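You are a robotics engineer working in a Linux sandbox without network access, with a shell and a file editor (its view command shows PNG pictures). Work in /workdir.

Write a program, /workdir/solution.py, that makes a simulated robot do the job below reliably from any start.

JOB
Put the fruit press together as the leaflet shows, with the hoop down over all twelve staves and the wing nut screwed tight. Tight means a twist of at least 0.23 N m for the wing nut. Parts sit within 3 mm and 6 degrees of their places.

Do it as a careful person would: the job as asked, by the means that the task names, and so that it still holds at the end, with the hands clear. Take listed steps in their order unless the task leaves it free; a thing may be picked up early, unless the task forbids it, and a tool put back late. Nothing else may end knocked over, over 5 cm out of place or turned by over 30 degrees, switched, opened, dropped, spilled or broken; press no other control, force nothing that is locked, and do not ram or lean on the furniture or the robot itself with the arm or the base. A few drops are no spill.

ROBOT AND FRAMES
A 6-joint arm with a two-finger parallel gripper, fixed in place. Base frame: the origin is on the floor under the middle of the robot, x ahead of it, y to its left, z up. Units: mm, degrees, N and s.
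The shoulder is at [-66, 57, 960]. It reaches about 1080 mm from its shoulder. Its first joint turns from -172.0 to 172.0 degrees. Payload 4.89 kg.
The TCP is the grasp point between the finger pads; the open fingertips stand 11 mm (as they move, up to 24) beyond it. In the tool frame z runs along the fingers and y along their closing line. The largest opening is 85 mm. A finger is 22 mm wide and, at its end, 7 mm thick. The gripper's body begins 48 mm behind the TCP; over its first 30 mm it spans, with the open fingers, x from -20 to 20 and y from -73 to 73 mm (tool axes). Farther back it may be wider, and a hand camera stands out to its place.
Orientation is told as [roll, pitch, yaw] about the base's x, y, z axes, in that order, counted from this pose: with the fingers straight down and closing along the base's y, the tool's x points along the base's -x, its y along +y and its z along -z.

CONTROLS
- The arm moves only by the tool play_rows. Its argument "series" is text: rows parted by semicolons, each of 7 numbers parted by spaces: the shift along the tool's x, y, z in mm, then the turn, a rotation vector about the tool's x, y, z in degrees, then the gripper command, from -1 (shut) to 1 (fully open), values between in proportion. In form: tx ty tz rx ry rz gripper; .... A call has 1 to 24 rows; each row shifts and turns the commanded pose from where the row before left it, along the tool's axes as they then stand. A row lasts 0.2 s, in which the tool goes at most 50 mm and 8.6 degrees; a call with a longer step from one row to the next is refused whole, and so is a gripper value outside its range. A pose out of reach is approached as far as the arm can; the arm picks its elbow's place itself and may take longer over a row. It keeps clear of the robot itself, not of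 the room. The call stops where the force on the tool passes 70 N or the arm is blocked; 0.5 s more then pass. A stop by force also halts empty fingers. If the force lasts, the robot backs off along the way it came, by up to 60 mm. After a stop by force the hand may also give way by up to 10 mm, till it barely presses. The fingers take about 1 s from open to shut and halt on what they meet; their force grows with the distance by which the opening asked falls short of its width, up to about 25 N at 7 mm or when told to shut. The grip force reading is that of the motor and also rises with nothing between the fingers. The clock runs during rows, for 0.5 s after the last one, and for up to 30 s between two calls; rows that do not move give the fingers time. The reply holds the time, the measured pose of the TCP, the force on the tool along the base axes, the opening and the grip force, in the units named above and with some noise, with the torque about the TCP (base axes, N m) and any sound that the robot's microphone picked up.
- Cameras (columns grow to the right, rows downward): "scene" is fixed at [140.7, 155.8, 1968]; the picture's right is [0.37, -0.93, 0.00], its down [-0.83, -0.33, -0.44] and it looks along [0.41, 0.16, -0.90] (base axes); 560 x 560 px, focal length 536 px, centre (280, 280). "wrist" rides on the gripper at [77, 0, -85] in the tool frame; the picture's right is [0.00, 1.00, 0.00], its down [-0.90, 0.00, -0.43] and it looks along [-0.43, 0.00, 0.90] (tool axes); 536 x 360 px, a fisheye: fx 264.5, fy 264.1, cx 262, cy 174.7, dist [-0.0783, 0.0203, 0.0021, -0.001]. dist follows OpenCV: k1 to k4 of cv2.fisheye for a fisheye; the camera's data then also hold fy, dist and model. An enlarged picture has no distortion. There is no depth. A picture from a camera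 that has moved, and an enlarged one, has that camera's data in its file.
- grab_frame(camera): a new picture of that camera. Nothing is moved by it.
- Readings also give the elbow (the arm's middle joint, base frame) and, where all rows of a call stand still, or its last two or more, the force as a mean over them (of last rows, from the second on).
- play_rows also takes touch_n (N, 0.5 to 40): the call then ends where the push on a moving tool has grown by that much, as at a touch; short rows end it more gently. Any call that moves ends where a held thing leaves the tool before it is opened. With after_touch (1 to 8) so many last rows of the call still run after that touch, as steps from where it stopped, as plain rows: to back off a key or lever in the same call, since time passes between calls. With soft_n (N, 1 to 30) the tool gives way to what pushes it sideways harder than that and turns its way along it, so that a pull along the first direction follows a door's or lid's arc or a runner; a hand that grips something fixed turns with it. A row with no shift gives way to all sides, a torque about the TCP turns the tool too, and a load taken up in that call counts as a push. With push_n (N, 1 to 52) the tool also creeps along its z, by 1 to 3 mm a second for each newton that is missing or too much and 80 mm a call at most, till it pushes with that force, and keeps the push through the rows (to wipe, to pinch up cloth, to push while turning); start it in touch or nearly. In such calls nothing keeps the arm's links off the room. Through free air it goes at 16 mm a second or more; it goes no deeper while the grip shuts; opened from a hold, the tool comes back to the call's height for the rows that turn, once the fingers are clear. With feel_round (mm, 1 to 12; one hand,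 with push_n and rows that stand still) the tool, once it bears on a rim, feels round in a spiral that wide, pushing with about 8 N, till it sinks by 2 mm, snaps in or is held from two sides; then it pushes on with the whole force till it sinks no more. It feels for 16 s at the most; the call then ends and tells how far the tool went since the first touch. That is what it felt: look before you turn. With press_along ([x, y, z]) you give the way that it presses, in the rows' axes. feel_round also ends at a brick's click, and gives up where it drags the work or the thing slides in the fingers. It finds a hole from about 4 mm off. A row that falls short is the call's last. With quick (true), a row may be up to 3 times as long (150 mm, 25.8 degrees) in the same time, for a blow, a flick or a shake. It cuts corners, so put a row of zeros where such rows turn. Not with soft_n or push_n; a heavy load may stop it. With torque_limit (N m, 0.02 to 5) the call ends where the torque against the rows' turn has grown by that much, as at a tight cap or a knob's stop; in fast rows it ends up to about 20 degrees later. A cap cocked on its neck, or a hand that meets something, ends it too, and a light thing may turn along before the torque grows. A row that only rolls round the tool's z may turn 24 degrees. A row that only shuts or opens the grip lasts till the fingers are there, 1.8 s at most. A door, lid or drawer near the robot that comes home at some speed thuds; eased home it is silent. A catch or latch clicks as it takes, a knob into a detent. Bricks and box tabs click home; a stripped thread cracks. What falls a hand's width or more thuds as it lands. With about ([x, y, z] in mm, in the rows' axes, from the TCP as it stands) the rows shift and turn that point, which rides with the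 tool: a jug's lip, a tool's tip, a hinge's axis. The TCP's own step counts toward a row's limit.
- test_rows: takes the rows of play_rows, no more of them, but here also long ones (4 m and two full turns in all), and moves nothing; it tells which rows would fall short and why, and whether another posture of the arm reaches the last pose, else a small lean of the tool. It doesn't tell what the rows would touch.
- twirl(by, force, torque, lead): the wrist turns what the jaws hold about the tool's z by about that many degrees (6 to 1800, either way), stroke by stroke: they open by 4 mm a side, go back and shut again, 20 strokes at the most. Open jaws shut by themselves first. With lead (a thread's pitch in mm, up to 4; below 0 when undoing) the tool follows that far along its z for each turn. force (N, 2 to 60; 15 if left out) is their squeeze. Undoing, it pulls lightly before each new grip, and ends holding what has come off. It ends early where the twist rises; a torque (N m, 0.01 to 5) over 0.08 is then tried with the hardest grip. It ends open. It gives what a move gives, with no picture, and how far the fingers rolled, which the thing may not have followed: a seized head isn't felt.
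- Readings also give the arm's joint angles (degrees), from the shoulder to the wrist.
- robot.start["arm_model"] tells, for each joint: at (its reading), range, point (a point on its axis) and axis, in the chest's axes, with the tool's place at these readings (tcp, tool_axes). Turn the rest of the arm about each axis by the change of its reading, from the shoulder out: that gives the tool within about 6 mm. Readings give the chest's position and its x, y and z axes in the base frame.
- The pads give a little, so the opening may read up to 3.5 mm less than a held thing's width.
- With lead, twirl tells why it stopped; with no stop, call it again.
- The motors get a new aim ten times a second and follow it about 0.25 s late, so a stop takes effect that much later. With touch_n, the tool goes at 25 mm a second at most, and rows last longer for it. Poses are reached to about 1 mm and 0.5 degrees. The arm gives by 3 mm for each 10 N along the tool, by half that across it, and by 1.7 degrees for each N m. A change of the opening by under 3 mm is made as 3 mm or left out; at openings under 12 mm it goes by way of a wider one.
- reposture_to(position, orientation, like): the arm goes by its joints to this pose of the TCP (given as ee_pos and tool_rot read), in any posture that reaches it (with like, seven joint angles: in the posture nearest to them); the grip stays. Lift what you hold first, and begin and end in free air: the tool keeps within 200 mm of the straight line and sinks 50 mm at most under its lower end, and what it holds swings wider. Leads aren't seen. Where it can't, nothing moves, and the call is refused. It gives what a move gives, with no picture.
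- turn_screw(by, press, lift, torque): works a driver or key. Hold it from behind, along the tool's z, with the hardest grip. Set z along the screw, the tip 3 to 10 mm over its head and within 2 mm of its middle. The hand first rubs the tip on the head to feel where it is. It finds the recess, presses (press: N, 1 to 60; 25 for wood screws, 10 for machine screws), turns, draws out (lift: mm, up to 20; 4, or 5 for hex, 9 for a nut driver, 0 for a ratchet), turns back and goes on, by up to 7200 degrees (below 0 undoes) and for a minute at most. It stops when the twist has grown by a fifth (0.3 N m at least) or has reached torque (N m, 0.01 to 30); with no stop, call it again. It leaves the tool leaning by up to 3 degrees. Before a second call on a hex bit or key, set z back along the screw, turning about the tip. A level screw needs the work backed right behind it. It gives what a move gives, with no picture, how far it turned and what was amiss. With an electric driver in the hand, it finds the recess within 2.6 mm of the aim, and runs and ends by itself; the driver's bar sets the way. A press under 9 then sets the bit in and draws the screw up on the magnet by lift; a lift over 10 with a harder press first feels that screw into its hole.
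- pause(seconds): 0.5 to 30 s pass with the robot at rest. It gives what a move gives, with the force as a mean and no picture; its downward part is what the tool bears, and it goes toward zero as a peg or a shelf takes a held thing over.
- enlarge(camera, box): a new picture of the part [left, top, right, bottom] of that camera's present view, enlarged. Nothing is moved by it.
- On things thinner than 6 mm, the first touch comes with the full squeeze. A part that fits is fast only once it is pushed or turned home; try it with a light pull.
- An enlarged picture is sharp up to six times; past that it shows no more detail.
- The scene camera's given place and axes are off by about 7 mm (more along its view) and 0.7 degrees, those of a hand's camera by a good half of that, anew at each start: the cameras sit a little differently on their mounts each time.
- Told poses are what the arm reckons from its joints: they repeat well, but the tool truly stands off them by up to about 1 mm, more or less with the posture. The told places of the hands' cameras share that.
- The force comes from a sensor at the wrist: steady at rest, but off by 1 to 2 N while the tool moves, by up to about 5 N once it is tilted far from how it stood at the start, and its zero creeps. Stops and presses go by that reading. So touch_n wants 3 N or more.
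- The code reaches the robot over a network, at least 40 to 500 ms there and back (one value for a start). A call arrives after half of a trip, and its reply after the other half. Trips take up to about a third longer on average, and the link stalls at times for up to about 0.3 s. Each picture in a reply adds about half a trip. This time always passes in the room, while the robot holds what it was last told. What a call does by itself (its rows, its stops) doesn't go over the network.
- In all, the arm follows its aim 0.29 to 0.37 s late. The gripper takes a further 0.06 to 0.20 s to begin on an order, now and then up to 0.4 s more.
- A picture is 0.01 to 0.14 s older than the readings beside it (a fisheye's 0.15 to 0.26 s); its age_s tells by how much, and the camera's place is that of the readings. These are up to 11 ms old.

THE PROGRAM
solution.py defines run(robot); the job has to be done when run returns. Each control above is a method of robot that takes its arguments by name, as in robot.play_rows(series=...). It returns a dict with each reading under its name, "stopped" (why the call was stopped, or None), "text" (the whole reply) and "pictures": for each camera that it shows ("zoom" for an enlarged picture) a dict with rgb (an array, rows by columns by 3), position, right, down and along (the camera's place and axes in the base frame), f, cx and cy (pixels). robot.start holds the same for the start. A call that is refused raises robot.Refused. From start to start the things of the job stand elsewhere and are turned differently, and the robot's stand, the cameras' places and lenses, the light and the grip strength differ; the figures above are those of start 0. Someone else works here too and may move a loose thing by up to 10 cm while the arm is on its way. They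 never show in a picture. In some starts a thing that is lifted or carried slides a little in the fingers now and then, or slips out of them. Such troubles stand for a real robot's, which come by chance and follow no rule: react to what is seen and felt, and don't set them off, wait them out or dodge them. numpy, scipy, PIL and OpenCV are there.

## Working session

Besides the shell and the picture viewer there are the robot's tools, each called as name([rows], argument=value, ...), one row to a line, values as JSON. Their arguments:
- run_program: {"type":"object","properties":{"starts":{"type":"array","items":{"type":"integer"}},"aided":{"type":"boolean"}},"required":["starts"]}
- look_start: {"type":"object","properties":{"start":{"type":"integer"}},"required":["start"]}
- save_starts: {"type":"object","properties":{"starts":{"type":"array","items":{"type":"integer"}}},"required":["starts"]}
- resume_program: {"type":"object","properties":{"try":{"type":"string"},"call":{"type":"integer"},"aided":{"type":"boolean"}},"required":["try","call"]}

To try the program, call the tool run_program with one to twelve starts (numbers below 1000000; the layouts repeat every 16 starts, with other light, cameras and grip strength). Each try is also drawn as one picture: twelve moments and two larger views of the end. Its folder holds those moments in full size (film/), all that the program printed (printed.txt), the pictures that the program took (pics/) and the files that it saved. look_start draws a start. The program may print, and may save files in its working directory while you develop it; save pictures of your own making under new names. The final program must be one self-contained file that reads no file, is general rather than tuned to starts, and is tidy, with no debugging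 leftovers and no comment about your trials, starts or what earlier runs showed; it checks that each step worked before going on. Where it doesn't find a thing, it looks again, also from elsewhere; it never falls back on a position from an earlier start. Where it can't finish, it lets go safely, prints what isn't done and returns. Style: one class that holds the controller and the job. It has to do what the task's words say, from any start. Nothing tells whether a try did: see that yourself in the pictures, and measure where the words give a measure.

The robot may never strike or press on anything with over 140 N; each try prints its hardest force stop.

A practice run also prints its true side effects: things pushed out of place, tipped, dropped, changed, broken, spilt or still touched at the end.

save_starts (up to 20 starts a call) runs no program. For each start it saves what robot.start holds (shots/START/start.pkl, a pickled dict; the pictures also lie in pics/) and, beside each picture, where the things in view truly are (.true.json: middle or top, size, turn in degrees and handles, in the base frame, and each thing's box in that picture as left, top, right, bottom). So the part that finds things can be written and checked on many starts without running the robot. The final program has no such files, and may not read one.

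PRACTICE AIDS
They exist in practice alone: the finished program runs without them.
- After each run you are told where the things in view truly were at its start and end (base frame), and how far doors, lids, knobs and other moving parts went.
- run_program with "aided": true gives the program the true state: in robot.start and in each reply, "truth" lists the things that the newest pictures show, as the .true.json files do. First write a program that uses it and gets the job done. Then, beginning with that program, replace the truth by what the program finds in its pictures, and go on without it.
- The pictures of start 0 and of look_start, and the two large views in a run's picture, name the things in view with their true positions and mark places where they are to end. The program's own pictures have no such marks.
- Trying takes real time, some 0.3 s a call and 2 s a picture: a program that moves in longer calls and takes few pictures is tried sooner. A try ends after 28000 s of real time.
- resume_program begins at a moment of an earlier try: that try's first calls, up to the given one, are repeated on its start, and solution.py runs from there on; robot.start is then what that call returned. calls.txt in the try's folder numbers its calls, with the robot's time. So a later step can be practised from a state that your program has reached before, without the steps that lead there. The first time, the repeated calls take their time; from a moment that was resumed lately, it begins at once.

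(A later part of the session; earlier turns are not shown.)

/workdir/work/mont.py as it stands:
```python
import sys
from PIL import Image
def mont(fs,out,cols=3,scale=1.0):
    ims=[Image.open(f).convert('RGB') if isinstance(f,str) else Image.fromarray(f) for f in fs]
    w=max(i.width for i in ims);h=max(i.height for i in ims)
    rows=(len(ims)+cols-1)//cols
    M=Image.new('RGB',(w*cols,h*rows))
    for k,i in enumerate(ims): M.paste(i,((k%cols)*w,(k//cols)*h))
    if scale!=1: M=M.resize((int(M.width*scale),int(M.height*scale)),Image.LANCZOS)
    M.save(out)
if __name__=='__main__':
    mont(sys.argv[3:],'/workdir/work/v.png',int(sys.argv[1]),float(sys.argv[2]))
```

```bash
cd /workdir && sed -n 1,420p src/b_robot.py
```

```text
# --------------------------------------------------------------------------- hand and arm

DOWNWARD = np.diag([-1.0, 1.0, -1.0])
OPEN = 85.0


def pointing(yaw, tilt):
    """The tool's axes: fingers down, the hand leaning by tilt to its camera's side, which is -x
    at yaw 0."""
    return turn([0, 0, yaw]) @ turn([0, -tilt, 0]) @ DOWNWARD


def fingertip(width):
    """How far the fingertips stand beyond the TCP."""
    return np.sqrt(57.5 ** 2 - (width / 2 - 5.5) ** 2) - 33


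@lru_cache(maxsize=None)
def hand_solids(width):
    half, tip = width / 2, fingertip(width)
    crank = np.radians(30) - np.arcsin((half - 5.5) / 57.5)
    knuckle = np.array([30.6 + 32 * np.cos(crank), -84 + 32 * np.sin(crank)])
    finger = [(-11, 11, half, half + 7.5, tip - 38, tip), (-11, 11, half, half + 14, tip - 45, tip - 16),
              (-14, 14, half + 2, half + 31, tip - 58, tip - 33), (-14, 14, 25, knuckle[0], -92, -72)]
    finger += [(-14, 14, y - 7, y + 7, z - 7, z + 7)
               for y, z in np.linspace(knuckle, [half + 25.5, tip - 52], 5)]
    finger += [(-20, 20, y - 6, y + 6, z - 7, z + 7)
               for y, z in np.linspace([12.7, -78], [half + 7, tip - 45], 5)]
    return finger + [(x0, x1, -y1, -y0, z0, z1) for x0, x1, y0, y1, z0, z1 in finger] + [
        (-20, 20, -32, 32, -80, -52), (0, 38, -242, -75), (62, 103, -14, 14, -116, -76),
        (30, 70, -14, 14, -135, -100), (-70, -38, -15, 15, -128, -88)]


@lru_cache(maxsize=None)
def hand_skin(width):
    return skin(hand_solids(width), 9.0)


def read_arm(start):
    """The arm's joints, without the one that does not move."""
    model = {name: np.array(value) for name, value in start["arm_model"].items()}
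    moving = np.linalg.norm(model["axis"], axis=1) > 0.5
    return SimpleNamespace(
        chest=frame(start["chest position"], np.array(start["chest axes"]).T), moving=moving,
        at=model["at"][moving], points=model["point"][moving], axes=model["axis"][moving],
        limits=model["range"][moving] + [14, -14], tool=frame(model["tcp"], model["tool_axes"].T))


def chain(arm, angles):
    """The joints' points and axes and the tool's pose at these angles."""
    pose, points, axes = arm.chest, [], []
    for point, axis, angle in zip(arm.points, arm.axes, angles - arm.at):
        points.append(carry(pose, point))
        axes.append(pose[:3, :3] @ axis)
        rotation = turn(axis * angle)
        pose = pose @ frame(point - rotation @ point, rotation)
    return np.array(points), np.array(axes), pose @ arm.tool


def polar(arm, point):
    """A point's distance and bearing from the arm's first axis."""
    x, y = np.asarray(point)[:2] - carry(arm.chest, arm.points[0])[:2]
    return np.hypot(x, y), np.degrees(np.arctan2(y, x))


def wrist_yaw(arm, pose):
    """The tool's yaw, counted so that the last joint stays within its range."""
    neutral = polar(arm, pose[:3, 3])[1] - 15
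    return neutral + wrap(yaw_of(pose) - neutral)


def posture(arm, pose):
    """The joint angles that reach the pose well within their ranges, or None."""
    home = arm.chest @ arm.tool
    swing = polar(arm, pose[:3, 3])[1] - polar(arm, home[:3, 3])[1]
    angles = arm.at + [swing, 0, 0, 0, 0, swing - wrist_yaw(arm, pose) + wrist_yaw(arm, home)]
    for _ in range(14):
        points, axes, tool = chain(arm, angles)
        miss = np.r_[pose[:3, 3] - tool[:3, 3], 5 * turn_vector(pose[:3, :3] @ tool[:3, :3].T)]
        if np.linalg.norm(miss) < 1:
            return angles if 30 < abs(angles[4]) < 150 else None
        slopes = np.c_[np.radians(np.cross(axes, tool[:3, 3] - points)), 5 * axes]
        step = np.linalg.solve(slopes @ slopes.T + 0.02 * np.eye(6), slopes @ miss)
        angles = np.clip(angles + step / max(1, np.abs(step).max() / 25), *arm.limits.T)
    return None


def wrist_points(arm, angles):
    """Points along the middle of the forearm and the wrist."""
    points, axes, _ = chain(arm, angles)
    corners = [*points[2:5], points[5] - 100 * axes[5]]
    return np.vstack([np.linspace(a, b, 6) for a, b in zip(corners, corners[1:])])


def blend(arm, start, goal, share):
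    """A pose between two others, on an arc round the arm's first axis."""
    ends = [[*polar(arm, pose[:3, 3]), pose[2, 3], wrist_yaw(arm, pose)] for pose in (start, goal)]
    radius, bearing, z, yaw = np.average(ends, 0, [1 - share, share])
    first, last = (turn([0, 0, -end[3]]) @ pose[:3, :3] for end, pose in zip(ends, (start, goal)))
    position = carry(arm.chest, arm.points[0]) * [1, 1, 0] + turn([0, 0, bearing]) @ [radius, 0, z]
    return frame(position, turn([0, 0, yaw]) @ first @ turn(share * turn_vector(first.T @ last)))


def steps_between(start, goal, length, angle):
    """Poses from start to goal in a straight line, no farther apart than this length and angle."""
    shift, twist = goal[:3, 3] - start[:3, 3], turn_vector(start[:3, :3].T @ goal[:3, :3])
    count = int(max(np.linalg.norm(shift) / length, np.linalg.norm(twist) / angle)) + 1
    return [frame(start[:3, 3] + shift * i / count, start[:3, :3] @ turn(twist * i / count))
            for i in range(1, count + 1)]


# ---------------------------------------------------------------------------------- the job

def grip(width, opening, height, tilts, back=0.0, side=0.0):
    """How a part is held: its width, the opening on the way to it, the height of the fingers'
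    lowest corner over its underside, the hand's possible tilts, and how far the fingertips stand
    from its axis, away from the camera and along the closing line."""
    return SimpleNamespace(width=width, opening=opening, height=height, tilts=tilts, back=back, side=side)


def hold(part, how, yaw, tilt):
    """The tool's pose for this grip on an upright part."""
    rotation = pointing(0, tilt)
    tips = np.array([how.back, how.side, how.height + 11 * abs(np.sin(np.radians(tilt)))])
    return upright(part[:3, 3], yaw) @ frame(tips - fingertip(how.width) * rotation[:, 2], rotation)


def step(name, kind, seat, entry, how):
    """A step of the leaflet: the part's seat on the pan and the height at which it is threaded."""
    return SimpleNamespace(name=name, kind=kind, seat=seat, entry=entry, how=how)


def leaflet():
    def on_spindle(name, kind, z, how):
        return step(name, kind, upright([0, 0, z]), SPINDLE_TOP, how)

    steps = [on_spindle("strainer disc", "strainer", PAN_FLOOR, grip(24, 44, 5.5, (40,), back=5)),
             on_spindle("ram", "ram", 45, grip(42, 62, 65, (30, 35), back=5))]
    for i in range(12):
        seat = upright([0, 0, 0], 90 + 30 * i) @ upright([SOCKET_RADIUS, 0, PAN_FLOOR], 90)
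        steps.append(step(f"stave {i + 1}", "stave", seat, SOCKET_TOP, grip(10, 28, 80, (25,), back=5)))
    steps.append(step("hoop", "hoop", upright([0, 0, 134]), 147, grip(5, 20, 16.5, (0, 10), side=71.5)))
    for i, tilts in enumerate([(28, 35), (10, 25, 35), (10, 25, 35)]):
        steps.append(on_spindle(f"block {i + 1}", "block", 135 + 18 * i, grip(54, 70, 2, tilts, back=7)))
    steps.append(on_spindle("washer", "washer", 189, grip(40, 56, 1.5, (0, 10, 25))))
    steps.append(on_spindle("wing nut", "nut", 199, grip(28, 44, 4, (0, 15, 25))))
    return steps


SEEN = 0.42
YAWS = {"pan": np.arange(0, 30, 5.0), "stave": np.arange(0, 180, 15.0), "nut": np.arange(0, 180, 12.0)}


class Slipped(Exception):
    """The held part has left the fingers."""


class FruitPress:
    """Drives the robot and assembles the press."""

    def __init__(self, robot):
        self.robot = robot
        self.arm = read_arm(robot.start)
        self.note(robot.start)
        self.aim, self.opening = self.tool, OPEN
        self.lens = make_view(robot.start["pictures"]["wrist"])
        self.camera = inverse(self.tool) @ self.lens.told
        self.mount = np.zeros(6)
        self.level = self.arm.chest[2, 3] - 60
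        self.pan = None
        self.steps = leaflet()
        self.loose, self.fixtures, self.seated = [], [], []
        self.back_edge = -np.inf
        self.held = None

    # ------------------------------------------------------------------------------ motion

    def note(self, reply):
        rotation = Rotation.from_euler("xyz", reply["tool_rot"], degrees=True).as_matrix()
        self.tool = frame(reply["ee_pos"], rotation @ DOWNWARD)
        self.width = reply["gripper_width"]
        self.force, self.moment = np.array(reply["force"]), np.array(reply["moment"])
        self.angles = np.array(reply["joint angles"])[self.arm.moving]

    def play(self, poses, **options):
        """Moves through the poses; tells whether the last one was reached."""
        for first in range(0, len(poses), 24):
            rows = []
            for pose in poses[first:first + 24]:
                change, self.aim = inverse(self.aim) @ pose, pose
                rows.append([*change[:3, 3], *turn_vector(change[:3, :3]), 2 * self.opening / OPEN - 1])
            reply = self.robot.play_rows(
                series="; ".join(" ".join(f"{value:.4f}" for value in row) for row in rows), **options)
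            self.note(reply)
            short = reply["stopped"] or np.linalg.norm(self.tool[:3, 3] - self.aim[:3, 3]) > 8
            if short:
                self.aim = self.tool
            if self.held and self.width < 0.6 * self.held.width:
                self.held = None
                raise Slipped
            if short:
                return False
        return True

    def go(self, *goals, stride=35.0, **options):
        """Moves in straight lines through the goals and comes to rest."""
        poses = []
        for start, goal in zip([self.aim, *goals], goals):
            poses += steps_between(start, goal, stride, 8.0)
        return self.play(poses + [goals[-1]] * 2, **options)

    def set_jaws(self, opening):
        self.opening = opening
        self.play([self.aim] * 3)

    def within_reach(self, pose):
        """The nearest pose on the same bearing that the arm reaches."""
        radius, bearing = polar(self.arm, pose[:3, 3])
        way = turn([0, 0, bearing]) @ [np.sign(500 - radius), 0, 0]
        for length in range(0, 400, 15):
            if posture(self.arm, shifted(pose, way * length)) is not None:
                return shifted(pose, way * length)
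        return pose

    def overhead(self, pose):
        """The pose raised till the hand and what it holds pass over the spindle."""
        points = hand_skin(10)
        if self.held:
            points = np.vstack([points, carry(self.held.pose, skin(SHAPES[self.held.kind].solids, 30))])
        lack = self.level + SPINDLE_TOP + 20 - carry(pose, points)[:, 2].min()
        return shifted(pose, [0, 0, max(lack, 0)])

    def travel(self, goal):
        """Goes up, across over everything, and down to the goal."""
        start, end = self.overhead(self.aim), self.overhead(goal)
        turning = abs(wrist_yaw(self.arm, start) - wrist_yaw(self.arm, end))
        count = int(max(apart(start, end) / 100, turning / 23)) + 1
        way = [self.within_reach(self.overhead(blend(self.arm, start, end, i / count)))
               for i in range(count + 1)]
        return self.go(*way, goal, stride=40.0)

    # ------------------------------------------------------------------------------ seeing

    def look(self, point, radius):
        """An enlarged picture of the surroundings of a point."""
        camera = nudged(self.tool @ self.camera, self.mount)
        half = max(45.0, self.lens.f * np.arctan(radius / np.linalg.norm(point - camera[:3, 3])))
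        size = np.array(self.lens.rgb.shape[1::-1])
        middle = np.clip(project(self.lens, point, camera), 0, size)
        box = np.r_[np.maximum(middle - half, 0), np.minimum(middle + half, size)]
        picture = self.robot.enlarge(camera="wrist", box=[int(v) for v in box])["pictures"]["zoom"]
        return make_view(picture, self.mount, [(self.tool, hand_solids(round(self.width)))])

    def vantage(self, point, away, slant, swing, aside):
        """A pose from which the camera sees the point; it comes from the robot's side, or swung
        round from there, and slants no more than asked unless the arm's reach needs it."""
        yaw = polar(self.arm, point)[1] + swing
        point = point + turn([0, 0, yaw]) @ [0, aside, 0]
        sight = turn([0, -18, 0])[:, 2]
        for slant in [*range(slant, 50, 5), *range(slant, -10, -10)]:
            rotation = pointing(yaw, slant - 18)
            pose = self.overhead(frame(point - rotation @ (self.camera[:3, 3] + away * sight), rotation))
            if posture(self.arm, pose) is not None:
                return pose
        return self.within_reach(pose)

    def view_of(self, point, radius, away, slant=10, swing=0, aside=0):
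        self.travel(self.vantage(point, away, slant, swing, aside))
        view = self.look(point, radius)
        view.spot, view.half = point, radius
        return view

    def press_bodies(self):
        bodies = [(self.pan, SHAPES["pan"].solids + SHAPES["spout"].solids)]
        return bodies + [(self.pan @ done.seat, SHAPES[done.kind].solids) for done in self.seated]

    def bodies(self, without=None):
        """The press and the loose parts."""
        return self.press_bodies() + [(part.pose, SHAPES[part.kind].solids)
                                      for part in self.loose if part is not without]

    # ----------------------------------------------------------------------------- the pan

    def spot_pan(self, view, centre, half, levels, others=()):
        """The pan's likeliest pose in one view, with its support."""
        options = [(0.0, None)]
        for _, rough in scan(view, "pan", centre, half, levels, YAWS["pan"], pixel=2.5, count=2):
            nearby = rough[2, 3] + np.array([-6, 0, 6])
            for _, pose in scan(view, "pan", rough[:3, 3], 8, nearby, YAWS["pan"], count=1):
                bodies = [(pose @ seat, solids) for seat, solids in others]
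                pose = fit([view], "pan", pose, [3, 3, 6, 0, 0, 3], bodies)
                options.append((support([view], "pan", pose, bodies), pose))
        return max(options, key=lambda option: option[0])

    def calibrate(self, rough):
        """Measures the pan and the camera's mount from all round; tells whether the views agree."""
        views, poses = [], []
        for stand in ((330, 10, -75), (300, 15, -20, -150), (260, 35, -10), (300, 15, 20, 150), (280, 25, 70)):
            view = self.view_of(carry(rough, [0, 0, 70]), 140, *stand)
            score, pose = self.spot_pan(view, rough[:3, 3], 110, [rough[2, 3]])
            if score > SEEN:
                views, poses, rough = views + [view], poses + [pose], pose
        if len(views) < 4:
            return False
        slopes = np.vstack([np.c_[np.eye(3), -view.told[:3, :3]] for view in views] + [0.2 * np.eye(6)[3:]])
        places = np.r_[np.concatenate([pose[:3, 3] for pose in poses]), np.zeros(3)]
        solution = np.linalg.lstsq(slopes, places, rcond=None)[0]
        mount = np.r_[solution[3:], np.zeros(3)]
        for view in views:
            view.pose = nudged(view.told, mount)
        pan = fit(views, "pan", upright(solution[:3], yaw_of(rough)), [3, 3, 5, 0, 0, 3],
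                  reaches=(2.0, 1.4, 1.0, 0.7, 0.5), mount=mount)
        if min(support([view], "pan", pan) for view in views) < SEEN:
            return False
        self.mount, self.level = mount, pan[2, 3]
        self.pan = max((pan @ upright([0, 0, 0], angle) for angle in range(0, 360, 30)),
                       key=lambda pose: support(views, "spout", pose))
        return True

    def find_pan(self):
        for x, y in ((500, 250), (500, -100), (450, 600), (320, 250), (680, 250), (680, -100), (650, 550)):
            spot = carry(self.arm.chest, [x, y, self.level - self.arm.chest[2, 3]])
            view = self.view_of(spot, 300, 440)
            score, rough = self.spot_pan(view, spot, 220, self.level + np.arange(-60, 61, 12))
            if score > SEEN and (self.calibrate(rough) or self.calibrate(rough)):
                return
        raise RuntimeError("the pan was not found")

    def hiding_pan(self):
        """What may hide the pan: the seated parts and the held one."""
        held = [(self.tool @ self.held.pose, SHAPES[self.held.kind].solids)] if self.held else []
        return self.press_bodies()[1:] + held

    def track_pan(self, view):
        """Measures the pan anew; tells whether the view shows it where it was."""
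        expected = upright([*self.pan[:2, 3], self.level], yaw_of(self.pan))
        score, pose = refine([view], "pan", expected, [1.5, 1.5, 0.3, 0, 0, 0.8], self.hiding_pan())
        if score > SEEN:
            self.pan = pose
        return score > SEEN

    def refind_pan(self):
        """Finds the pan after it was moved, and returns the view that shows it."""
        seated = [(done.seat, SHAPES[done.kind].solids) for done in self.seated]
        for swing in (0, 60, -60, 30):
            view = self.view_of(carry(self.pan, [0, 0, 60]), 240, 420, 10, swing)
            score, pose = self.spot_pan(view, self.pan[:3, 3], 130, [self.level], seated)
            if score > SEEN - 0.1:
                self.pan = max((upright([*pose[:2, 3], self.level], yaw_of(pose) + angle)
                                for angle in range(0, 360, 30)),
                               key=lambda pan: support([view], "spout", pan)
                               - abs(wrap(yaw_of(pan) - yaw_of(self.pan))) / 200)
                if self.track_pan(view):
                    return view
        raise RuntimeError("the pan is no longer to be seen")

    # ---------------------------------------------------------------------- the loose parts

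    def refit(self, views, kind, pose, others):
        """The support and pose of a part that stands near this pose, on the table or on a board."""
        spread = [2.5, 2.5, 0.4, 0, 0, 4 if kind in YAWS else 0]
        return max((refine(views, kind, upright([*pose[:2, 3], level], yaw_of(pose)), spread, others, tries=1)
                    for level in (self.level, self.level + BOARD)), key=lambda option: option[0])

    def take_stock(self, views, kinds):
        """Searches the views for parts of these kinds and notes those that two views bear out."""
        press, found = self.press_bodies(), []
        for kind in kinds:
            guesses = [guess for view in views for guess in scan(
                view, kind, view.spot, view.half, self.level + np.array([0, BOARD]), YAWS.get(kind, (0.0,)),
                count=24 if kind == "stave" else 6)]
            tried = []
            for score, pose in sorted(guesses, key=lambda guess: -guess[0]):
                showing = [view for view in views if len(outline(view, kind, pose, press)[0]) > 15
                           and np.linalg.norm(view.spot[:2] - pose[:2, 3]) < 1.2 * view.half]
                if score > 0.4 and len(showing) > 1 and apart(pose, self.pan) > 100 and all(
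                        np.linalg.norm(pose - other) > 6 for other in tried):
                    tried.append(pose)
                    pose = fit(showing, kind, pose, [3, 3, 0.5, 0, 0, 8 if kind in YAWS else 0], press)
                    found.append(SimpleNamespace(kind=kind, pose=pose, score=support(showing, kind, pose, press)))
        for part in sorted(found, key=lambda part: -part.score):
            wanted = sum(step.kind == part.kind for step in self.steps[len(self.seated):])
            known = sum(other.kind == part.kind for other in self.loose)
            if part.score > SEEN and known < wanted and all(
                    apart(part.pose, other.pose) > 0.6 * (SHAPES[part.kind].radius + SHAPES[other.kind].radius)
                    for other in self.loose):
                self.loose.append(part)
        self.back_edge = max([self.back_edge, self.pan[0, 3] + 120]
                             + [part.pose[0, 3] + SHAPES[part.kind].radius + 8 for part in self.loose])

    def survey(self, kinds, forward=0, swing=0):
        """Sweeps the table to both sides of the pan."""
        spots = [self.pan[:3, 3] + [forward - 20, side, 0] for side in np.arange(-440, 500, 155)]
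        if self.tool[1, 3] > self.pan[1, 3]:
            spots.reverse()
        self.take_stock([self.view_of(spot, 240, 400, 5, swing) for spot in spots], kinds)

    def review(self, part):
        """Looks at a part and at its neighbours and notes what has moved. Returns the view, or
        None if the part is not where it was."""
        spot = carry(part.pose, [0, 0, SHAPES[part.kind].height / 2])
        view = self.view_of(spot, 110 if part.kind == "stave" else 190, 330)
        missing = []
        for other in self.loose:
            if other is part or (other.kind != "stave" and apart(other.pose, part.pose) < view.half):
                score, pose = self.refit([view], other.kind, other.pose, self.bodies(other))
                if score > SEEN - 0.1:
                    other.pose = pose
                else:
                    missing.append(other)
        if apart(self.pan, part.pose) < view.half + 40 and not self.track_pan(view):
            self.refind_pan()
        if missing:
            self.loose = [other for other in self.loose if all(other is not gone for gone in missing)]
            views = [self.view_of(spot, 230, 400, 5, swing) for swing in (-50, 50)]
            self.take_stock(views, dict.fromkeys(gone.kind for gone in missing))
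        return None if any(part is gone for gone in missing) else view
```

```bash
cd /workdir && sed -n 420,620p src/b_robot.py; cat src/dev.py; cat work/build.py; cat work/x_nut2.py
```

```text
    def find(self, kind):
        """The nearest loose part of this kind, with a fresh view of it."""
        sweeps = [(0, 0), (110, 40), (-110, -40), (60, -60)]
        for _ in range(20):
            parts = [part for part in self.loose if part.kind == kind]
            if parts:
                part = min(parts, key=lambda part: polar(self.arm, part.pose[:3, 3])[0])
                view = self.review(part)
                if view:
                    return part, view
            elif sweeps:
                self.survey([kind], *sweeps.pop(0))
        raise RuntimeError(f"no {kind} was found")

    # ------------------------------------------------------------------------------ picking

    def room(self, tool, opening, bodies):
        """How far the hand and the wrist stay from the bodies and from what stands at the back
        of the table; None if the arm does not reach."""
        angles = posture(self.arm, tool)
        if angles is None:
            return None
        back = frame([self.back_edge, 0, self.level], turn([0, 20, 0])), [(0, 500, -2000, 2000, -100, 600)]
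        bodies = [body for body in bodies if apart(body[0], tool) < 380] + [back]
        return min(distance(bodies, carry(tool, hand_skin(opening))).min(),
                   distance(bodies, wrist_points(self.arm, angles)).min() - 58)

    def awkwardness(self, tool, opening, bodies, lift):
        """Small for a pose with room around it in which the hand comes from the robot's side."""
        room = self.room(tool, opening, bodies)
        if room is None or posture(self.arm, shifted(tool, [0, 0, lift])) is None:
            return np.inf
        return 1000 * (room < 0) + 3 * max(0, 18 - room) + 0.1 * (180 - lean_of(tool)) \
            + 0.06 * abs(wrap(yaw_of(tool) - 0.7 * polar(self.arm, tool[:3, 3])[1]))

    def grips_on(self, part, step):
        """The yaws and tilts with which the part can be taken, best first."""
        yaws = yaw_of(part.pose) + np.array([0, 180]) if part.kind in YAWS else np.arange(0, 360, 15)
        bodies = self.bodies(part) + [body for body in self.fixtures if part.kind != "stave"]
        options = sorted((self.awkwardness(hold(part.pose, step.how, yaw, tilt), step.how.opening, bodies, 45),
                          yaw, tilt) for yaw in yaws for tilt in step.how.tilts)
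        return [option[1:] for option in options if option[0] < np.inf]

    def pick(self, step):
        """Takes up a part for this step; tells whether it is in the hand."""
        how, height = step.how, SHAPES[step.kind].height
        part, first_view = self.find(step.kind)
        options = self.grips_on(part, step)
        if not options:
            raise RuntimeError(f"the {step.kind} is out of reach")
        yaw, tilt = options[0]
        above = [0, 0, height - how.height + 25]
        self.opening = how.opening
        self.travel(shifted(hold(part.pose, how, yaw, tilt), above))
        view = self.look(carry(part.pose, [0, 0, height / 2]), max(SHAPES[step.kind].radius, height / 2) + 20)
        _, pose = self.refit([first_view, view], step.kind, part.pose, self.bodies(part))
        if support([view], step.kind, pose, self.bodies(part)) < SEEN - 0.1:
            return False
        yaw = yaw + wrap(yaw_of(pose) - yaw, 180) if step.kind in YAWS else yaw
        part.pose = pose = pose @ upright([0, 0, 0], yaw - yaw_of(pose))
        goal = pose @ hold(np.eye(4), how, 0, tilt)
        self.go(shifted(goal, [0, 0, above[2] - 15]))
        if not self.go(goal, touch_n=5):
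            if self.tool[2, 3] > goal[2, 3] + 4:
                self.go(shifted(self.aim, above))
                return False
            self.go(shifted(self.aim, [0, 0, 2]))
        self.set_jaws(0)
        if abs(self.width - how.width + 1) > 3.5:
            self.set_jaws(how.opening)
            self.go(shifted(self.aim, above))
            return False
        self.loose = [other for other in self.loose if other is not part]
        self.held = SimpleNamespace(kind=step.kind, pose=inverse(self.tool) @ pose,
                                    taken=inverse(self.tool) @ pose, width=self.width)
        self.go(shifted(self.aim, [0, 0, 35]), stride=12)
        return True

    # ------------------------------------------------------------------------------ placing

    def over_seat(self, step, yaw, z):
        """The tool's pose that holds the part upright over its seat, with its underside at z."""
        return self.pan @ upright([*step.seat[:2, 3], z], yaw) @ inverse(self.held.pose)

    def seat_yaw(self, step):
        """How to turn the held part on the pan so that the hand has most room."""
        yaws = yaw_of(step.seat) + np.array([0, 180]) if step.kind == "stave" else np.arange(0, 360, 15)
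        bodies = self.bodies()[len(self.seated) + 1:]
        return min(yaws, key=lambda yaw: self.awkwardness(
            self.over_seat(step, yaw, step.seat[2, 3]), step.how.opening, bodies, step.entry - step.seat[2, 3] + 20))

    def measure_held(self, slide_only=False):
        """Measures how the part lies in the fingers; tells whether it was seen."""
        kind, pose = self.held.kind, self.tool @ (self.held.pose if slide_only else self.held.taken)
        height = SHAPES[kind].height
        view = self.look(carry(pose, [0, 0, height / 2 - 5]), max(SHAPES[kind].radius, height / 2) + 20)
        spread = {"stave": [1.2, 0.7, 2, 0.5, 0.6, 0.5], "hoop": [1.5, 1, 2, 2, 2, 0],
                  "nut": [1.5, 0.7, 2, 0.7, 2, 3]}.get(kind, [1.5, 0.7, 2, 0.7, 2, 0])
        spread = [0.5, 0.5, 2, 0, 0, 0] if slide_only else spread
        pivot = carry(inverse(pose) @ self.tool, [0, 0, 15])
        score, pose = max((refine([view], kind, shifted(pose, [0, 0, -slide]), spread, self.press_bodies(), pivot)
                           for slide in range(0, 29 if height > 50 else 15, 7)), key=lambda option: option[0])
        if score > SEEN - 0.1:
            self.held.pose = inverse(self.tool) @ pose
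        return score > SEEN - 0.1

    def measure_pan(self, step):
        """Measures the pan from where the hand stands; tells whether it was where it had been."""
        return self.track_pan(self.look(carry(self.pan, [*step.seat[:2, 3] / 2, SOCKET_TOP]), 110))

    def gap(self, step):
        """How far the held part's underside stands over its seat."""
        return (inverse(self.pan @ step.seat) @ self.tool @ self.held.pose)[2, 3]

    def lower(self, step, yaw):
        """Lowers the held part by touch, trying a little aside where it catches at the entry.
        Tells whether it went in."""
        depth = step.entry - step.seat[2, 3]
        self.go(self.over_seat(step, yaw, SPINDLE_TOP + 14))
        for probe in ((0, 0), (3, 0), (-3, 0), (0, 2.5), (0, -2.5)):
            aside = (self.pan @ upright([0, 0, 0], yaw))[:3, :2] @ probe
            if any(probe):
                self.go(shifted(self.aim, [0, 0, 4]),
                        shifted(self.over_seat(step, yaw, step.seat[2, 3] + self.gap(step) + 4), aside))
            self.go(shifted(self.over_seat(step, yaw, step.seat[2, 3] - 15), aside), touch_n=6)
            if self.gap(step) > 4 and not any(probe):
                self.measure_held(slide_only=True)
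            if self.gap(step) < depth - 7 or step.kind == "nut":
                break
        else:
            return False
        if self.gap(step) > 2.5 and step.kind != "nut":
            self.go(shifted(self.aim, [0, 0, -self.gap(step) - 10]), touch_n=12)
        return True

    def place(self, step):
        """Sets the held part on its seat; tells whether it got there."""
        for _ in range(4):
            yaw = self.seat_yaw(step)
            self.travel(self.over_seat(step, yaw, SPINDLE_TOP + 25))
            self.measure_held()
            if not self.measure_pan(step):
                self.refind_pan()
            elif self.lower(step, yaw):
                return True
        return False

    def release(self, step):
        self.held = None
        self.set_jaws(step.how.width + 9)
        self.go(shifted(self.aim, [0, 0, 25]), stride=12)

    def sits(self, step):
        """Looks at the press; tells whether the step's part is on its seat."""
        view = self.view_of(carry(self.pan, [0, 0, 100]), 125, 300, 20)
        if not self.track_pan(view):
            view = self.refind_pan()
        seat = self.pan @ step.seat
        others = self.press_bodies()[:-1]
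        tipping = 1.0 if step.kind == "stave" else 0
        score, pose = refine([view], step.kind, seat, [0.5, 0.5, 3, tipping, tipping, 0], others)
        return score, inverse(seat) @ pose

    def roll(self, angle, **options):
        """Rolls the hand about its own axis; clockwise from above is positive."""
        count = int(abs(angle) / 20) + 1
        return self.play([nudged(self.aim, [0, 0, 0, 0, 0, angle * i / count]) for i in range(1, count + 1)]
                         + [nudged(self.aim, [0, 0, 0, 0, 0, angle])], **options)

    def fit_in(self, step):
        for _ in range(5):
            try:
                if self.pick(step):
                    if not self.place(step):
                        raise RuntimeError("not seated")
                    self.release(step)
                    self.seated.append(step)
                    self.sits(step)
                    return
            except Slipped:
                self.opening = OPEN
        raise RuntimeError("not picked")

    def assemble(self):
        if self.pan is None:
            self.find_pan()
            self.survey(dict.fromkeys(step.kind for step in self.steps))
            self.fixtures = [(part.pose, [(-30, 30, -14, 14, 0, 18)])
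                             for part in self.loose if part.kind == "stave"]
        for step in self.steps[len(self.seated):]:
            self.fit_in(step)


def run(robot):
    FruitPress(robot).assemble()


# ======================================================================= DEV ONLY
import pickle, time, traceback
np.set_printoptions(suppress=True, precision=1, linewidth=200)


def short(v):
    if isinstance(v, np.ndarray) and v.shape == (4, 4):
        lean = lean_of(v)
        return f"<{v[0,3]:.1f},{v[1,3]:.1f},{v[2,3]:.1f} y{yaw_of(v):.1f} l{min(lean,180-lean):.1f}>"
    if isinstance(v, SimpleNamespace):
        if hasattr(v, 'rgb'): return f"view{getattr(v,'n','')}"
        if hasattr(v, 'name'): return v.name
        if hasattr(v, 'kind'): return f"{v.kind}{short(v.pose)}" + (f"s{v.score:.2f}" if hasattr(v, 'score') else '')
        return 'ns'
    if isinstance(v, (float, np.floating)): return f"{v:.2f}"
    if isinstance(v, (list, tuple)):
        return '[' + ','.join(short(x) for x in v[:6]) + (',..' if len(v) > 6 else '') + ']'
    return str(v)[:60]


class Spy:
    def __init__(s, robot): s.r = robot; s.start = robot.start; s.Refused = robot.Refused; s.n = 0; s.last = robot.start; s.t = 0
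    def __getattr__(s, name):
        def call(**kw):
            s.n += 1
            r = getattr(s.r, name)(**kw); s.last = r; s.t = r.get('time', s.t)
            if any(w in r['text'] for w in ('sound', 'hear', 'thud', 'click', 'crack', 'left the')): print('      TEXT', [l for l in r['text'].split('\n') if any(w in l for w in ('sound', 'hear', 'thud', 'click', 'crack', 'left the'))])
            if (r.get('stopped') and 'as much as was asked' not in r['stopped']) or name in ('twirl',):
                print(f"      #{s.n} {name} stopped={str(r.get('stopped')).replace('the force on the tool changed by as much as was asked','TOUCH').split('; the commanded pose now')[0]}", {k: v for k, v in r.items() if not k.startswith('stopped') and k not in ('stopped','text','time','ee_pos','tool_rot','force','moment','gripper_width','gripper_force','joint angles','elbow','pictures','chest position','chest axes','truth',"joints allow a turn about the tool's z of")})
            return r
        return call


class Dev(FruitPress):
    def __init__(s, robot):
        s.depth = 0; s.log = []; s.t0 = time.time()
        super().__init__(Spy(robot))
    def play(s, poses, **o):
        ok = super().play(poses, **o)
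        e = inverse(s.tool) @ poses[-1]
        if VERBOSE or not ok or o:
            print('  ' * s.depth + f"#{s.robot.n} t{s.robot.t:.0f} play{o if o else ''} n{len(poses)} ok={ok} {short(s.tool)} err{s.tool[:3,3]-poses[-1][:3,3]}{turn_vector(e[:3,:3])} F{s.force} M[{s.moment[0]:.2f} {s.moment[1]:.2f} {s.moment[2]:.2f}] w{s.width}")
        return ok
    def look(s, point, radius):
        v = super().look(point, radius); v.n = len(s.log)
        ok, jpg = cv2.imencode('.png', v.rgb)
        s.log.append(dict(png=jpg, told=v.told, f=v.f, centre=v.centre, tool=s.tool, width=s.width, mount=s.mount.copy(), point=point, call=s.robot.n, pan=s.pan, held=s.held and (s.held.kind, s.held.pose), nseated=len(s.seated), loose=[(p.kind, p.pose) for p in s.loose]))
        return v
    def state(s):
        return {k: v for k, v in s.__dict__.items() if k not in ('robot', 'log', 'lens', 'depth', 't0')}


def traced_method(name):
    inner = getattr(FruitPress, name)
    def method(s, *a, **k):
        if name in CHECKPOINTS:
            pickle.dump(s.state(), open(f'state_{s.robot.n:04d}.pkl', 'wb'))
        if name in HEADS: print('  ' * s.depth + f"#{s.robot.n} t{s.robot.t:.0f} real{time.time()-s.t0:.0f} > {name}({','.join(short(x) for x in a)})")
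        s.depth += 1; before = s.held and s.held.pose; n0 = len(LAST)
        try: r = inner(s, *a, **k)
        finally: s.depth -= 1
        print('  ' * s.depth + f"#{s.robot.n} {name}({','.join(short(x) for x in a[:3])}) = {short(r)}" + (f"  pan{short(s.pan)} mount{np.round(s.mount,2).tolist()}" if name == 'calibrate' else '') + (f"  pan{short(s.pan)} s{short(LAST[n0:])}" if name == 'track_pan' else '') + (f" s{short(LAST[n0:])} moved{short(inverse(before) @ s.held.pose)}{turn_vector((inverse(before) @ s.held.pose)[:3,:3])} w{s.width}" if name == 'measure_held' and s.held else '') + (f" gap{s.gap(a[0]):.1f}" if name == 'lower' and s.held else ''))
        if name == 'take_stock': print('  ' * s.depth + '  loose', ' '.join(short(p) for p in s.loose))
        return r
    return method


LAST = [0]
_refine = refine
def refine(*a, **k):
    r = _refine(*a, **k); LAST.append(r[0])
    return r
VERBOSE = False
CHECKPOINTS = ('fit_in', 'place', 'tighten')
HEADS = ('fit_in', 'pick', 'place', 'tighten', 'find_press', 'take_stock')
QUIET = ('note', 'play', 'go', 'set_jaws', 'within_reach', 'overhead', 'travel', 'look', 'vantage', 'view_of', 'bodies', 'press_bodies', 'refit', 'room', 'survey', 'seat_of', 'over_seat', 'gap', 'hiding_pan', 'awkwardness', 'measure_pan')
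for _name, _f in list(vars(FruitPress).items()):
    if callable(_f) and not _name.startswith('_') and _name not in QUIET:
        setattr(Dev, _name, traced_method(_name))
RESUME = None
MAIN = lambda d: d.assemble()
#EXTRA#


def run(robot):
    if RESUME is not None:
        st = pickle.loads(RESUME)
        d = Dev.__new__(Dev); d.depth = 0; d.log = []; d.t0 = time.time(); d.__dict__.update(st)
        d.robot = Spy(robot); d.robot.n = RESUME_CALL
        d.lens = make_view(robot.grab_frame(camera='wrist')['pictures']['wrist']); d.robot.n += 1
        d.steps = leaflet(); d.seated = d.steps[:len(d.seated)]
    else:
        d = Dev(robot)
    try:
        MAIN(d)
    except Exception:
        print(traceback.format_exc())
    finally:
        print('END real', time.time() - d.t0, 'sim', d.robot.t, 'calls', d.robot.n, 'pics', len(d.log))
        pickle.dump(d.log, open('log.pkl', 'wb'))
"""build.py            -> final solution
   build.py dev [extra.py] [state.pkl] -> dev build"""
import sys,re
s=open('/workdir/src/a_vision.py').read()+open('/workdir/src/b_robot.py').read()
if len(sys.argv)>1:
    extra=''
    for a in sys.argv[2:]:
        if a.endswith('.py'): extra+=open(a).read()+'\n'
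        elif a.endswith('.pkl'): extra+=f"RESUME = {open(a,'rb').read()!r}\nRESUME_CALL = {int(re.findall(r'state_(\d+)',a)[0])}\n"
        else: extra+=a+'\n'
    s+=open('/workdir/src/dev.py').read().replace('#EXTRA#',extra)
open('/workdir/solution.py','w').write(s)
compile(s,'solution.py','exec')
def MAIN(d):
    st = d.steps[18]; d.seated = d.steps[:2] + d.steps[15:18]
    d.place(st); d.release(st); d.seated.append(st)
    d.loose.append(SimpleNamespace(kind='nut', pose=upright([773, 516, 900.4], 0), score=.5)); d.back_edge = 800
    st = d.steps[19]
    for _ in range(3):
        if d.pick(st): break
    d.place(st)
    d.held = None
    d.set_jaws(44); d.go(shifted(d.aim, [0, 0, 50]))
    v = d.look(carry(d.pan, [0, 0, 225]), 60)
    sc, nut = refine([v], 'nut', d.pan @ upright([0, 0, 208.7], yaw_of(d.tool) - yaw_of(d.pan)), [1, 1, 2, 2, 2, 3]); print(sc, short(nut))
    goal = hold(upright([*nut[:2, 3], d.level + 203]), st.how, yaw_of(nut), 0)
    d.go(shifted(goal, [0, 0, 40])); d.go(goal, touch_n=5); d.set_jaws(0)
    def stroke(angle, per, down, **o):
        n = int(np.ceil(abs(angle) / per))
        return d.play([nudged(d.aim, [0, 0, down * i / n, 0, 0, angle * i / n]) for i in range(1, n + 1)], **o)
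    for k in range(14):
        y0 = yaw_of(d.tool)
        ok = stroke(180 if k else 90, 12, 2, torque_limit=0.12)
        print('stroke', k, ok, 'turn', wrap(y0 - yaw_of(d.tool) - 90) + 90)
        if not ok: break
        d.set_jaws(80); stroke(-180, 22, -2); d.set_jaws(0)
    def show(tag): print(tag, f"yaw {yaw_of(d.tool):.1f} Mz {d.moment[2]:.2f} F {d.force} w {d.width}")
    show('stop'); d.set_jaws(36); show('open'); d.set_jaws(0); show('shut')
    for k in range(40):
        stroke(2, 1, 0); show('fwd')
        if d.moment[2] > 0.42: break
    d.play([d.aim] * 5); show('hold')
    d.set_jaws(36); show('open'); d.set_jaws(0); show('shut')
    for k in range(8):
        stroke(-1.5, 1, 0); show('back')
    for k in range(45):
        stroke(3, 1.5, 0); show('fwd')
        if d.moment[2] > 1.6 or 'crack' in d.robot.last['text']: break
    d.set_jaws(60); d.go(shifted(d.aim, [0, 0, 40]))
    d.seated.append(st); d.sits(st)
```

```bash
cd /workdir && cat work/ov.py work/sv.py; ls runs work; ls start0 start0/pics
```

```text
import sys,pickle,time,glob; sys.path.insert(0,'/workdir/work')
from mont import mont
exec(open('/workdir/src/a_vision.py').read()+open('/workdir/src/b_robot.py').read())
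np.set_printoptions(suppress=True,precision=1,linewidth=200)
def sp(v):
    return f"<{v[0,3]:.1f},{v[1,3]:.1f},{v[2,3]:.1f} y{yaw_of(v):.1f} l{lean_of(v):.1f}>"
def overlay(v,items,scale=2,others=()):
    im=cv2.resize(v.rgb,None,fx=scale,fy=scale,interpolation=cv2.INTER_CUBIC).copy()
    for kind,pose in items:
        pts,d,g=outline(v,kind,pose,others)
        if not len(pts): continue
        px=project(v,carry(pose,pts))
        for (x,y),gg in zip(px,g):
            cv2.circle(im,(int(round((x+.5)*scale-.5)),int(round((y+.5)*scale-.5))),1,[(0,255,0),(0,255,255),(255,0,255),(0,0,255)][gg%4],-1)
    return im
def load(run):
    d=sorted(glob.glob(f'/workdir/runs/{run}') or glob.glob(f'/workdir/runs/{run}*'))[-1]
    return pickle.load(open(d+'/log.pkl','rb'))
def view(l,mount=None):
    t=l['told']
    return make_view(dict(rgb=cv2.imdecode(l['png'],1),position=t[:3,3],right=t[:3,0],down=t[:3,1],along=t[:3,2],f=l['f'],cx=l['centre'][0],cy=l['centre'][1]),l['mount'] if mount is None else np.array(mount,float),[(l['tool'],hand_solids(round(l['width'])))])
"""sv.py RUN COLS SCALE idx... : pictures of a run with what the program believed next"""
from ov import *
L=load(sys.argv[1]); S=leaflet(); ims=[]
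for a in sys.argv[4:]:
    i=int(a.rstrip('r')); l=L[i]; v=view(l); n=L[min(i+1,len(L)-1)]; items=[]
    if not a.endswith('r'):
        items=list(n['loose'])
        if n['pan'] is not None: items+=[('pan',n['pan'])]
        if l['held'] and n['held']: items+=[(n['held'][0],l['tool']@n['held'][1])]
    im=overlay(v,items,float(sys.argv[3])); cv2.putText(im,f"{i} #{l['call']}",(5,18),0,.6,(0,0,255),2); ims.append(im)
mont(ims,'/workdir/work/v.png',int(sys.argv[2]))
runs:
002_start11
003_start11
004_start8
005_start8
007_start2
008_start0
008_start1
008_start14
009_start0
010_start0
011_start0
012_start0
013_start0
014_start1
015_start1
016_start1

work:
ba.py
base.py
build.py
fit.py
l0.png
l1.png
l2.png
l3.png
m0.png
m1.png
m1.py
m2.png
m2.py
m3.png
m3.py
mont.py
nutpose.pkl
ov.py
show.py
sv.py
t1.py
t2.py
t3.py
t4.py
t5.py
t6.py
t7.py
t8.py
t9.py
v.png
x8.npy
x8.pkl
x_nut.py
x_nut2.py
start0:
pics

start0/pics:
000_scene.json
000_scene.png
000_wrist.json
000_wrist.png
```

View /workdir/start0/pics/000_scene.png

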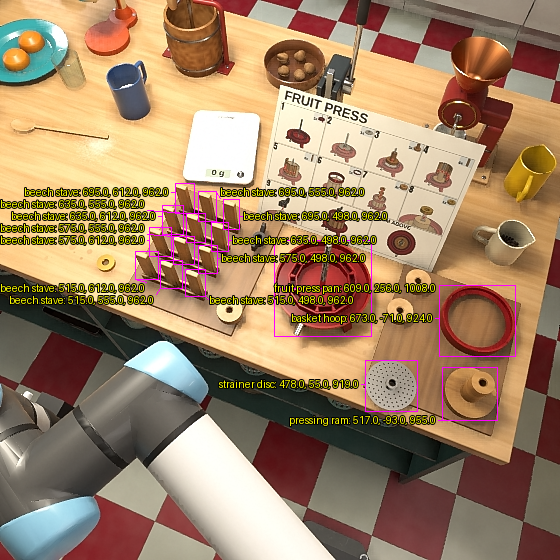

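```bash
cd /workdir && for r in 008_start0 008_start1 008_start14 007_start2 009_start0 011_start0 014_start1; do echo == $r; grep -o "nut<[^>]*>s[0-9.]*" runs/$r/printed.txt | sort | uniq -c | head -3; done; tail -30 runs/016_start1/printed.txt; ls runs/016_start1
```

```text
== 008_start0
      1 nut<684.8,428.6,907.8 y135.8 l0.0>s0.50
== 008_start1
== 008_start14
== 007_start2
== 009_start0
== 011_start0
      1 nut<684.6,429.2,908.4 y0.0 l0.0>s0.61
== 014_start1
fwd yaw -89.4 Mz 0.87 F [ 0.8 -0.5 -0.6] w 28.5
fwd yaw -92.3 Mz 0.89 F [-1.3  0.1  0.8] w 28.5
fwd yaw -95.7 Mz 0.90 F [ 1.2 -0.2  0.3] w 28.5
fwd yaw -98.4 Mz 0.93 F [ 0.5 -1.6  0.2] w 28.5
fwd yaw -101.3 Mz 0.97 F [ 0.2 -0.5  0.9] w 28.5
fwd yaw -104.5 Mz 0.85 F [ 2.3 -1.2  0.1] w 28.5
fwd yaw -107.2 Mz 0.80 F [ 0.9 -0.1 -0.2] w 28.5
fwd yaw -110.5 Mz 0.96 F [ 0.9 -0.7  0.7] w 28.5
fwd yaw -113.6 Mz 0.97 F [ 0.2 -0.6  0.5] w 28.5
fwd yaw -116.4 Mz 0.84 F [ 0.8 -0.3 -0.6] w 28.5
fwd yaw -119.3 Mz 0.98 F [ 1.   0.1 -0.4] w 28.5
fwd yaw -122.5 Mz 0.97 F [ 0.1  0.4 -0.2] w 28.5
fwd yaw -125.5 Mz 0.95 F [-0.1 -0.3 -0.3] w 28.5
fwd yaw -128.3 Mz 0.79 F [ 1.9 -1.5 -0.9] w 28.5
fwd yaw -131.5 Mz 0.78 F [ 0.4 -0.4 -0.3] w 28.5
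fwd yaw -134.5 Mz 0.95 F [ 1.  -0.3 -0.2] w 28.5
fwd yaw -137.5 Mz 0.82 F [ 0.2  2.3 -0.3] w 28.5
fwd yaw -140.4 Mz 0.95 F [-0.1  0.4 -0.2] w 28.5
fwd yaw -143.5 Mz 0.79 F [ 0.2 -1.2  0.5] w 28.5
fwd yaw -146.4 Mz 0.84 F [-0.8 -1.5  0.2] w 28.5
fwd yaw -149.7 Mz 0.80 F [ 0.2  0.2 -0.5] w 28.5
fwd yaw -152.5 Mz 0.83 F [-0.1 -1.4  0. ] w 28.5
fwd yaw -155.4 Mz 0.88 F [-0.4 -0.3  3.6] w 28.5
fwd yaw -158.7 Mz 0.79 F [-0.4 -1.   1.9] w 28.5
fwd yaw -161.5 Mz 0.92 F [0.9 0.9 2.5] w 28.5
fwd yaw -163.3 Mz 0.79 F [ 1.3  3.3 -0.6] w 28.5
fwd yaw -164.0 Mz 0.50 F [1.2 7.  0.8] w 28.5
  #287 track_pan(view8) = True  pan<581.8,237.0,900.4 y177.8 l0.0> s[0.57]
#287 sits(wing nut) = [0.53,<0.1,-0.1,-1.0 y-0.0 l0.0>]
END real 1062.7385292053223 sim 610.4 calls 287 pics 9
calls.txt
film
film.png
log.pkl
pics
printed.txt
solution.py
state_0120.pkl
state_0135.pkl
```

```bash
cd /workdir && head -40 runs/016_start1/printed.txt; head -30 runs/014_start1/printed.txt
```

```text
#120 t0 real1 > place(washer)
  #120 seat_yaw(washer) = 195
  #122 measure_held() = True s[0.89,0.87,0.37] moved<-0.2,0.9,-0.1 y-0.0 l0.1>[0.  0.1 0. ] w38.0
  #123 track_pan(view1) = True  pan<580.5,238.3,900.2 y176.8 l0.0> s[0.79]
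    #125 t294 play{'touch_n': 6} n4 ok=False <580.4,237.3,1114.0 y11.7 l0.4> err[ 0.  -0.4 15.2][-0.2 -0.1 -0.2] F[0.5 0.2 0.2] M[-0.02 -0.03 0.00] w38.0
  #125 lower(washer,195) = True gap0.2
#125 place(washer) = True
#127 release(washer) = None
#127 t298 real23 > pick(wing nut)
    #129 review(nut<772.4,515.7,900.2 y-1.6 l0.0>s0.50) = view2
  #129 find(nut) = [nut<772.4,515.7,900.2 y-1.6 l0.0>s0.50,view2]
  #129 grips_on(nut<772.4,515.7,900.2 y-1.6 l0.0>s0.50,wing nut) = [[-1.57,15],[-1.57,25]]
  #133 t310 play{'touch_n': 5} n4 ok=True <764.8,517.4,932.7 y0.5 l15.0> err[-1.3  1.9  2.1][ 0.4 -0.   0.2] F[ 1.1 -0.3 -1.1] M[0.04 0.09 0.02] w44.5
#135 pick(wing nut) = True
#135 t314 real40 > place(wing nut)
  #135 seat_yaw(wing nut) = 195
  #137 measure_held() = True s[0.46,0.42,0.25] moved<-0.7,2.1,0.6 y-1.1 l3.2>[-0.   3.2 -1.1] w28.1
  #138 track_pan(view5) = True  pan<580.6,238.1,900.5 y176.8 l0.0> s[0.81]
    #140 t324 play{'touch_n': 6} n4 ok=False <572.1,235.8,1137.1 y13.3 l18.4> err[-0.1 -0.2 21.9][0.  0.2 0.1] F[ 1.  -0.3  0.1] M[-0.02 0.10 0.05] w27.7
    #141 measure_held() = True s[0.50,0.18,0.18] moved<0.1,0.3,2.3 y0.0 l0.0>[ 0.  0. -0.] w27.7
  #141 lower(wing nut,195) = True gap9.2
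#141 place(wing nut) = True
0.7572018847441792 <580.3,238.3,1108.7 y4.8 l0.2>
#146 t334 play{'touch_n': 5} n4 ok=True <580.1,239.2,1131.7 y4.9 l0.1> err[-0.2  0.9  0.5][ 0.1 -0.1  0.1] F[0.8 0.6 0.1] M[-0.07 0.09 0.02] w44.1
#148 t338 play{'torque_limit': 0.12} n8 ok=True <580.2,238.2,1131.5 y-85.1 l0.3> err[-0.1 -0.1  2.3][ 0.2 -0.2  0.1] F[ 3.5 -1.5  4.4] M[0.02 0.13 0.04] w28.1
stroke 0 True turn 90.00087266613235
#152 t350 play{'torque_limit': 0.12} n15 ok=True <580.3,237.0,1130.8 y-85.3 l0.1> err[ 0.  -1.3  1.6][ 0.1  0.  -0.1] F[ 5.3 -4.1  1.1] M[-0.16 0.14 0.03] w28.1
stroke 1 True turn 180.40069812673863
#156 t362 play{'torque_limit': 0.12} n15 ok=True <580.5,237.3,1131.1 y-84.8 l0.1> err[ 0.2 -1.   1.9][ 0.1 -0.1  0.4] F[ 1.3 -3.9  2. ] M[-0.09 0.00 0.04] w28.1
stroke 2 True turn 179.8003490660276
#160 t374 play{'torque_limit': 0.12} n15 ok=True <580.4,236.8,1131.3 y-85.3 l0.1> err[ 0.1 -1.5  2.1][ 0.1  0.  -0.1] F[ 1.3 -3.8  1.6] M[-0.04 0.01 0.05] w28.1
stroke 3 True turn 180.20000000000005
#164 t385 play{'torque_limit': 0.12} n15 ok=True <580.4,237.4,1131.6 y-85.1 l0.2> err[ 0.1 -0.9  2.4][0.1 0.2 0.1] F[ 1.1 -3.4  2.3] M[-0.08 -0.01 0.03] w28.1
stroke 4 True turn 180.09965093450404
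#168 t398 play{'torque_limit': 0.12} n15 ok=True <580.2,237.2,1131.9 y-85.3 l0.3> err[-0.1 -1.1  2.7][ 0.2  0.2 -0.1] F[ 4.2 -4.8  2. ] M[0.02 0.07 0.02] w28.1
stroke 5 True turn 180.1984292124456
#172 t410 play{'torque_limit': 0.12} n15 ok=True <580.3,237.3,1132.4 y-85.2 l0.1> err[ 0.  -1.   3.2][0.1 0.1 0. ] F[ 3.5 -5.2  1.8] M[-0.04 -0.05 0.02] w28.1
stroke 6 True turn 180.1996509339724
#176 t423 play{'torque_limit': 0.12} n15 ok=True <580.3,237.2,1132.6 y-85.3 l0.4> err[ 0.  -1.1  3.4][ 0.1  0.4 -0.1] F[ 3.5 -3.7  1.8] M[-0.15 0.05 0.02] w28.1
stroke 7 True turn 180.2998254701762
  #2 spot_pan(view0,[499.9 250.1 899.9],220) = [0.67,<579.9,240.9,899.5 y26.8 l0.0>]
    #4 spot_pan(view1,[579.9 240.9 899.5],110) = [0.79,<582.7,239.0,898.8 y26.9 l0.0>]
    #6 spot_pan(view2,[582.7 239.  898.8],110) = [0.67,<580.9,239.9,899.9 y26.9 l0.0>]
    #8 spot_pan(view3,[580.9 239.9 899.9],110) = [0.78,<581.3,240.3,899.9 y26.9 l0.0>]
    #10 spot_pan(view4,[581.3 240.3 899.9],110) = [0.80,<580.1,240.7,899.0 y26.9 l0.0>]
    #12 spot_pan(view5,[580.1 240.7 899. ],110) = [0.69,<578.8,239.1,899.1 y26.9 l0.0>]
  #12 calibrate(<579.9,240.9,899.5 y26.8 l0.0>) = True  pan<580.7,238.2,900.3 y176.8 l0.0> mount[-1.31, -1.05, -1.48, -0.13, -0.14, 0.12]
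#12 find_pan() = None
#26 t54 real56 > take_stock([view6,view7,view8,view9,view10,view11,..],{'strainer': None, 'ram': None, 'stave': None, 'hoop': None,)
#26 take_stock([view6,view7,view8,view9,view10,view11,..],{'strainer': None, 'ram': None, 'stave': None, 'hoop': None,) = None
  loose hoop<672.7,-70.1,910.2 y-0.0 l0.0>s0.71 block<627.0,67.8,910.2 y-0.0 l0.0>s0.70 stave<574.3,498.6,909.6 y90.5 l0.0>s0.67 block<714.9,67.8,910.2 y-0.0 l0.0>s0.67 ram<526.0,-101.2,910.0 y-0.0 l0.0>s0.66 washer<426.8,403.2,900.1 y-0.0 l0.0>s0.65 stave<574.1,555.4,910.2 y90.4 l0.0>s0.64 strainer<517.1,43.9,910.3 y-0.0 l0.0>s0.63 stave<573.9,612.3,910.0 y89.8 l0.0>s0.61 block<626.4,398.8,910.4 y-0.0 l0.0>s0.61 stave<634.3,498.6,910.5 y90.5 l0.0>s0.61 stave<514.3,555.5,909.7 y89.8 l0.0>s0.60 stave<514.3,498.7,909.5 y90.2 l0.0>s0.59 stave<634.2,612.3,909.6 y89.8 l0.0>s0.57 stave<694.4,498.7,909.7 y91.1 l0.0>s0.56 stave<634.0,555.4,910.2 y89.4 l0.0>s0.54 stave<513.9,612.1,909.9 y91.0 l0.0>s0.53 stave<693.8,612.3,910.2 y91.4 l0.0>s0.53
#26 t54 real91 > fit_in(strainer disc)
  #26 t54 real91 > pick(strainer disc)
        #28 track_pan(view13) = True  pan<580.9,238.3,900.5 y176.8 l0.0> s[0.60]
      #28 review(strainer<517.1,44.0,910.1 y-0.0 l0.0>s0.63) = view13
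    #28 find(strainer) = [strainer<517.1,44.0,910.1 y-0.0 l0.0>s0.63,view13]
    #28 grips_on(strainer<517.1,44.0,910.1 y-0.0 l0.0>s0.63,strainer disc) = [[345,40],[30,40],[330,40],[45,40],[315,40],[60,40],..]
    #32 t100 play{'touch_n': 5} n3 ok=True <506.8,46.7,941.8 y-15.0 l40.0> err[-0.   0.2  0.9][ 0.1  0.  -0.1] F[ 2.  -1.4 -1.3] M[0.12 0.10 0.09] w44.8
  #34 pick(strainer disc) = True
  #34 t104 real132 > place(strainer disc)
    #34 seat_yaw(strainer disc) = 195
    #36 measure_held() = True s[0.76,0.44,0.10] moved<-0.1,0.2,0.2 y0.0 l1.0>[-0.3  0.9  0. ] w22.4
    #37 track_pan(view16) = True  pan<580.0,237.8,900.4 y176.8 l0.0> s[0.83]
      #39 t119 play{'touch_n': 6} n8 ok=False <569.2,235.2,973.7 y11.8 l41.3> err[-0.1 -0.  14.6][-0.1  0.4  0. ] F[ 0.6 -0.7 -1.4] M[0.09 -0.08 0.05] w22.0
    #39 lower(strainer disc,195) = True gap-0.3
  #39 place(strainer disc) = True
  #41 release(strainer disc) = None
    #43 track_pan(view17) = True  pan<580.8,238.3,900.3 y176.7 l0.0> s[0.74]
  #43 sits(strainer disc) = [0.55,<-0.0,0.3,0.7 y0.0 l0.0>]
#43 fit_in(strainer disc) = None
```

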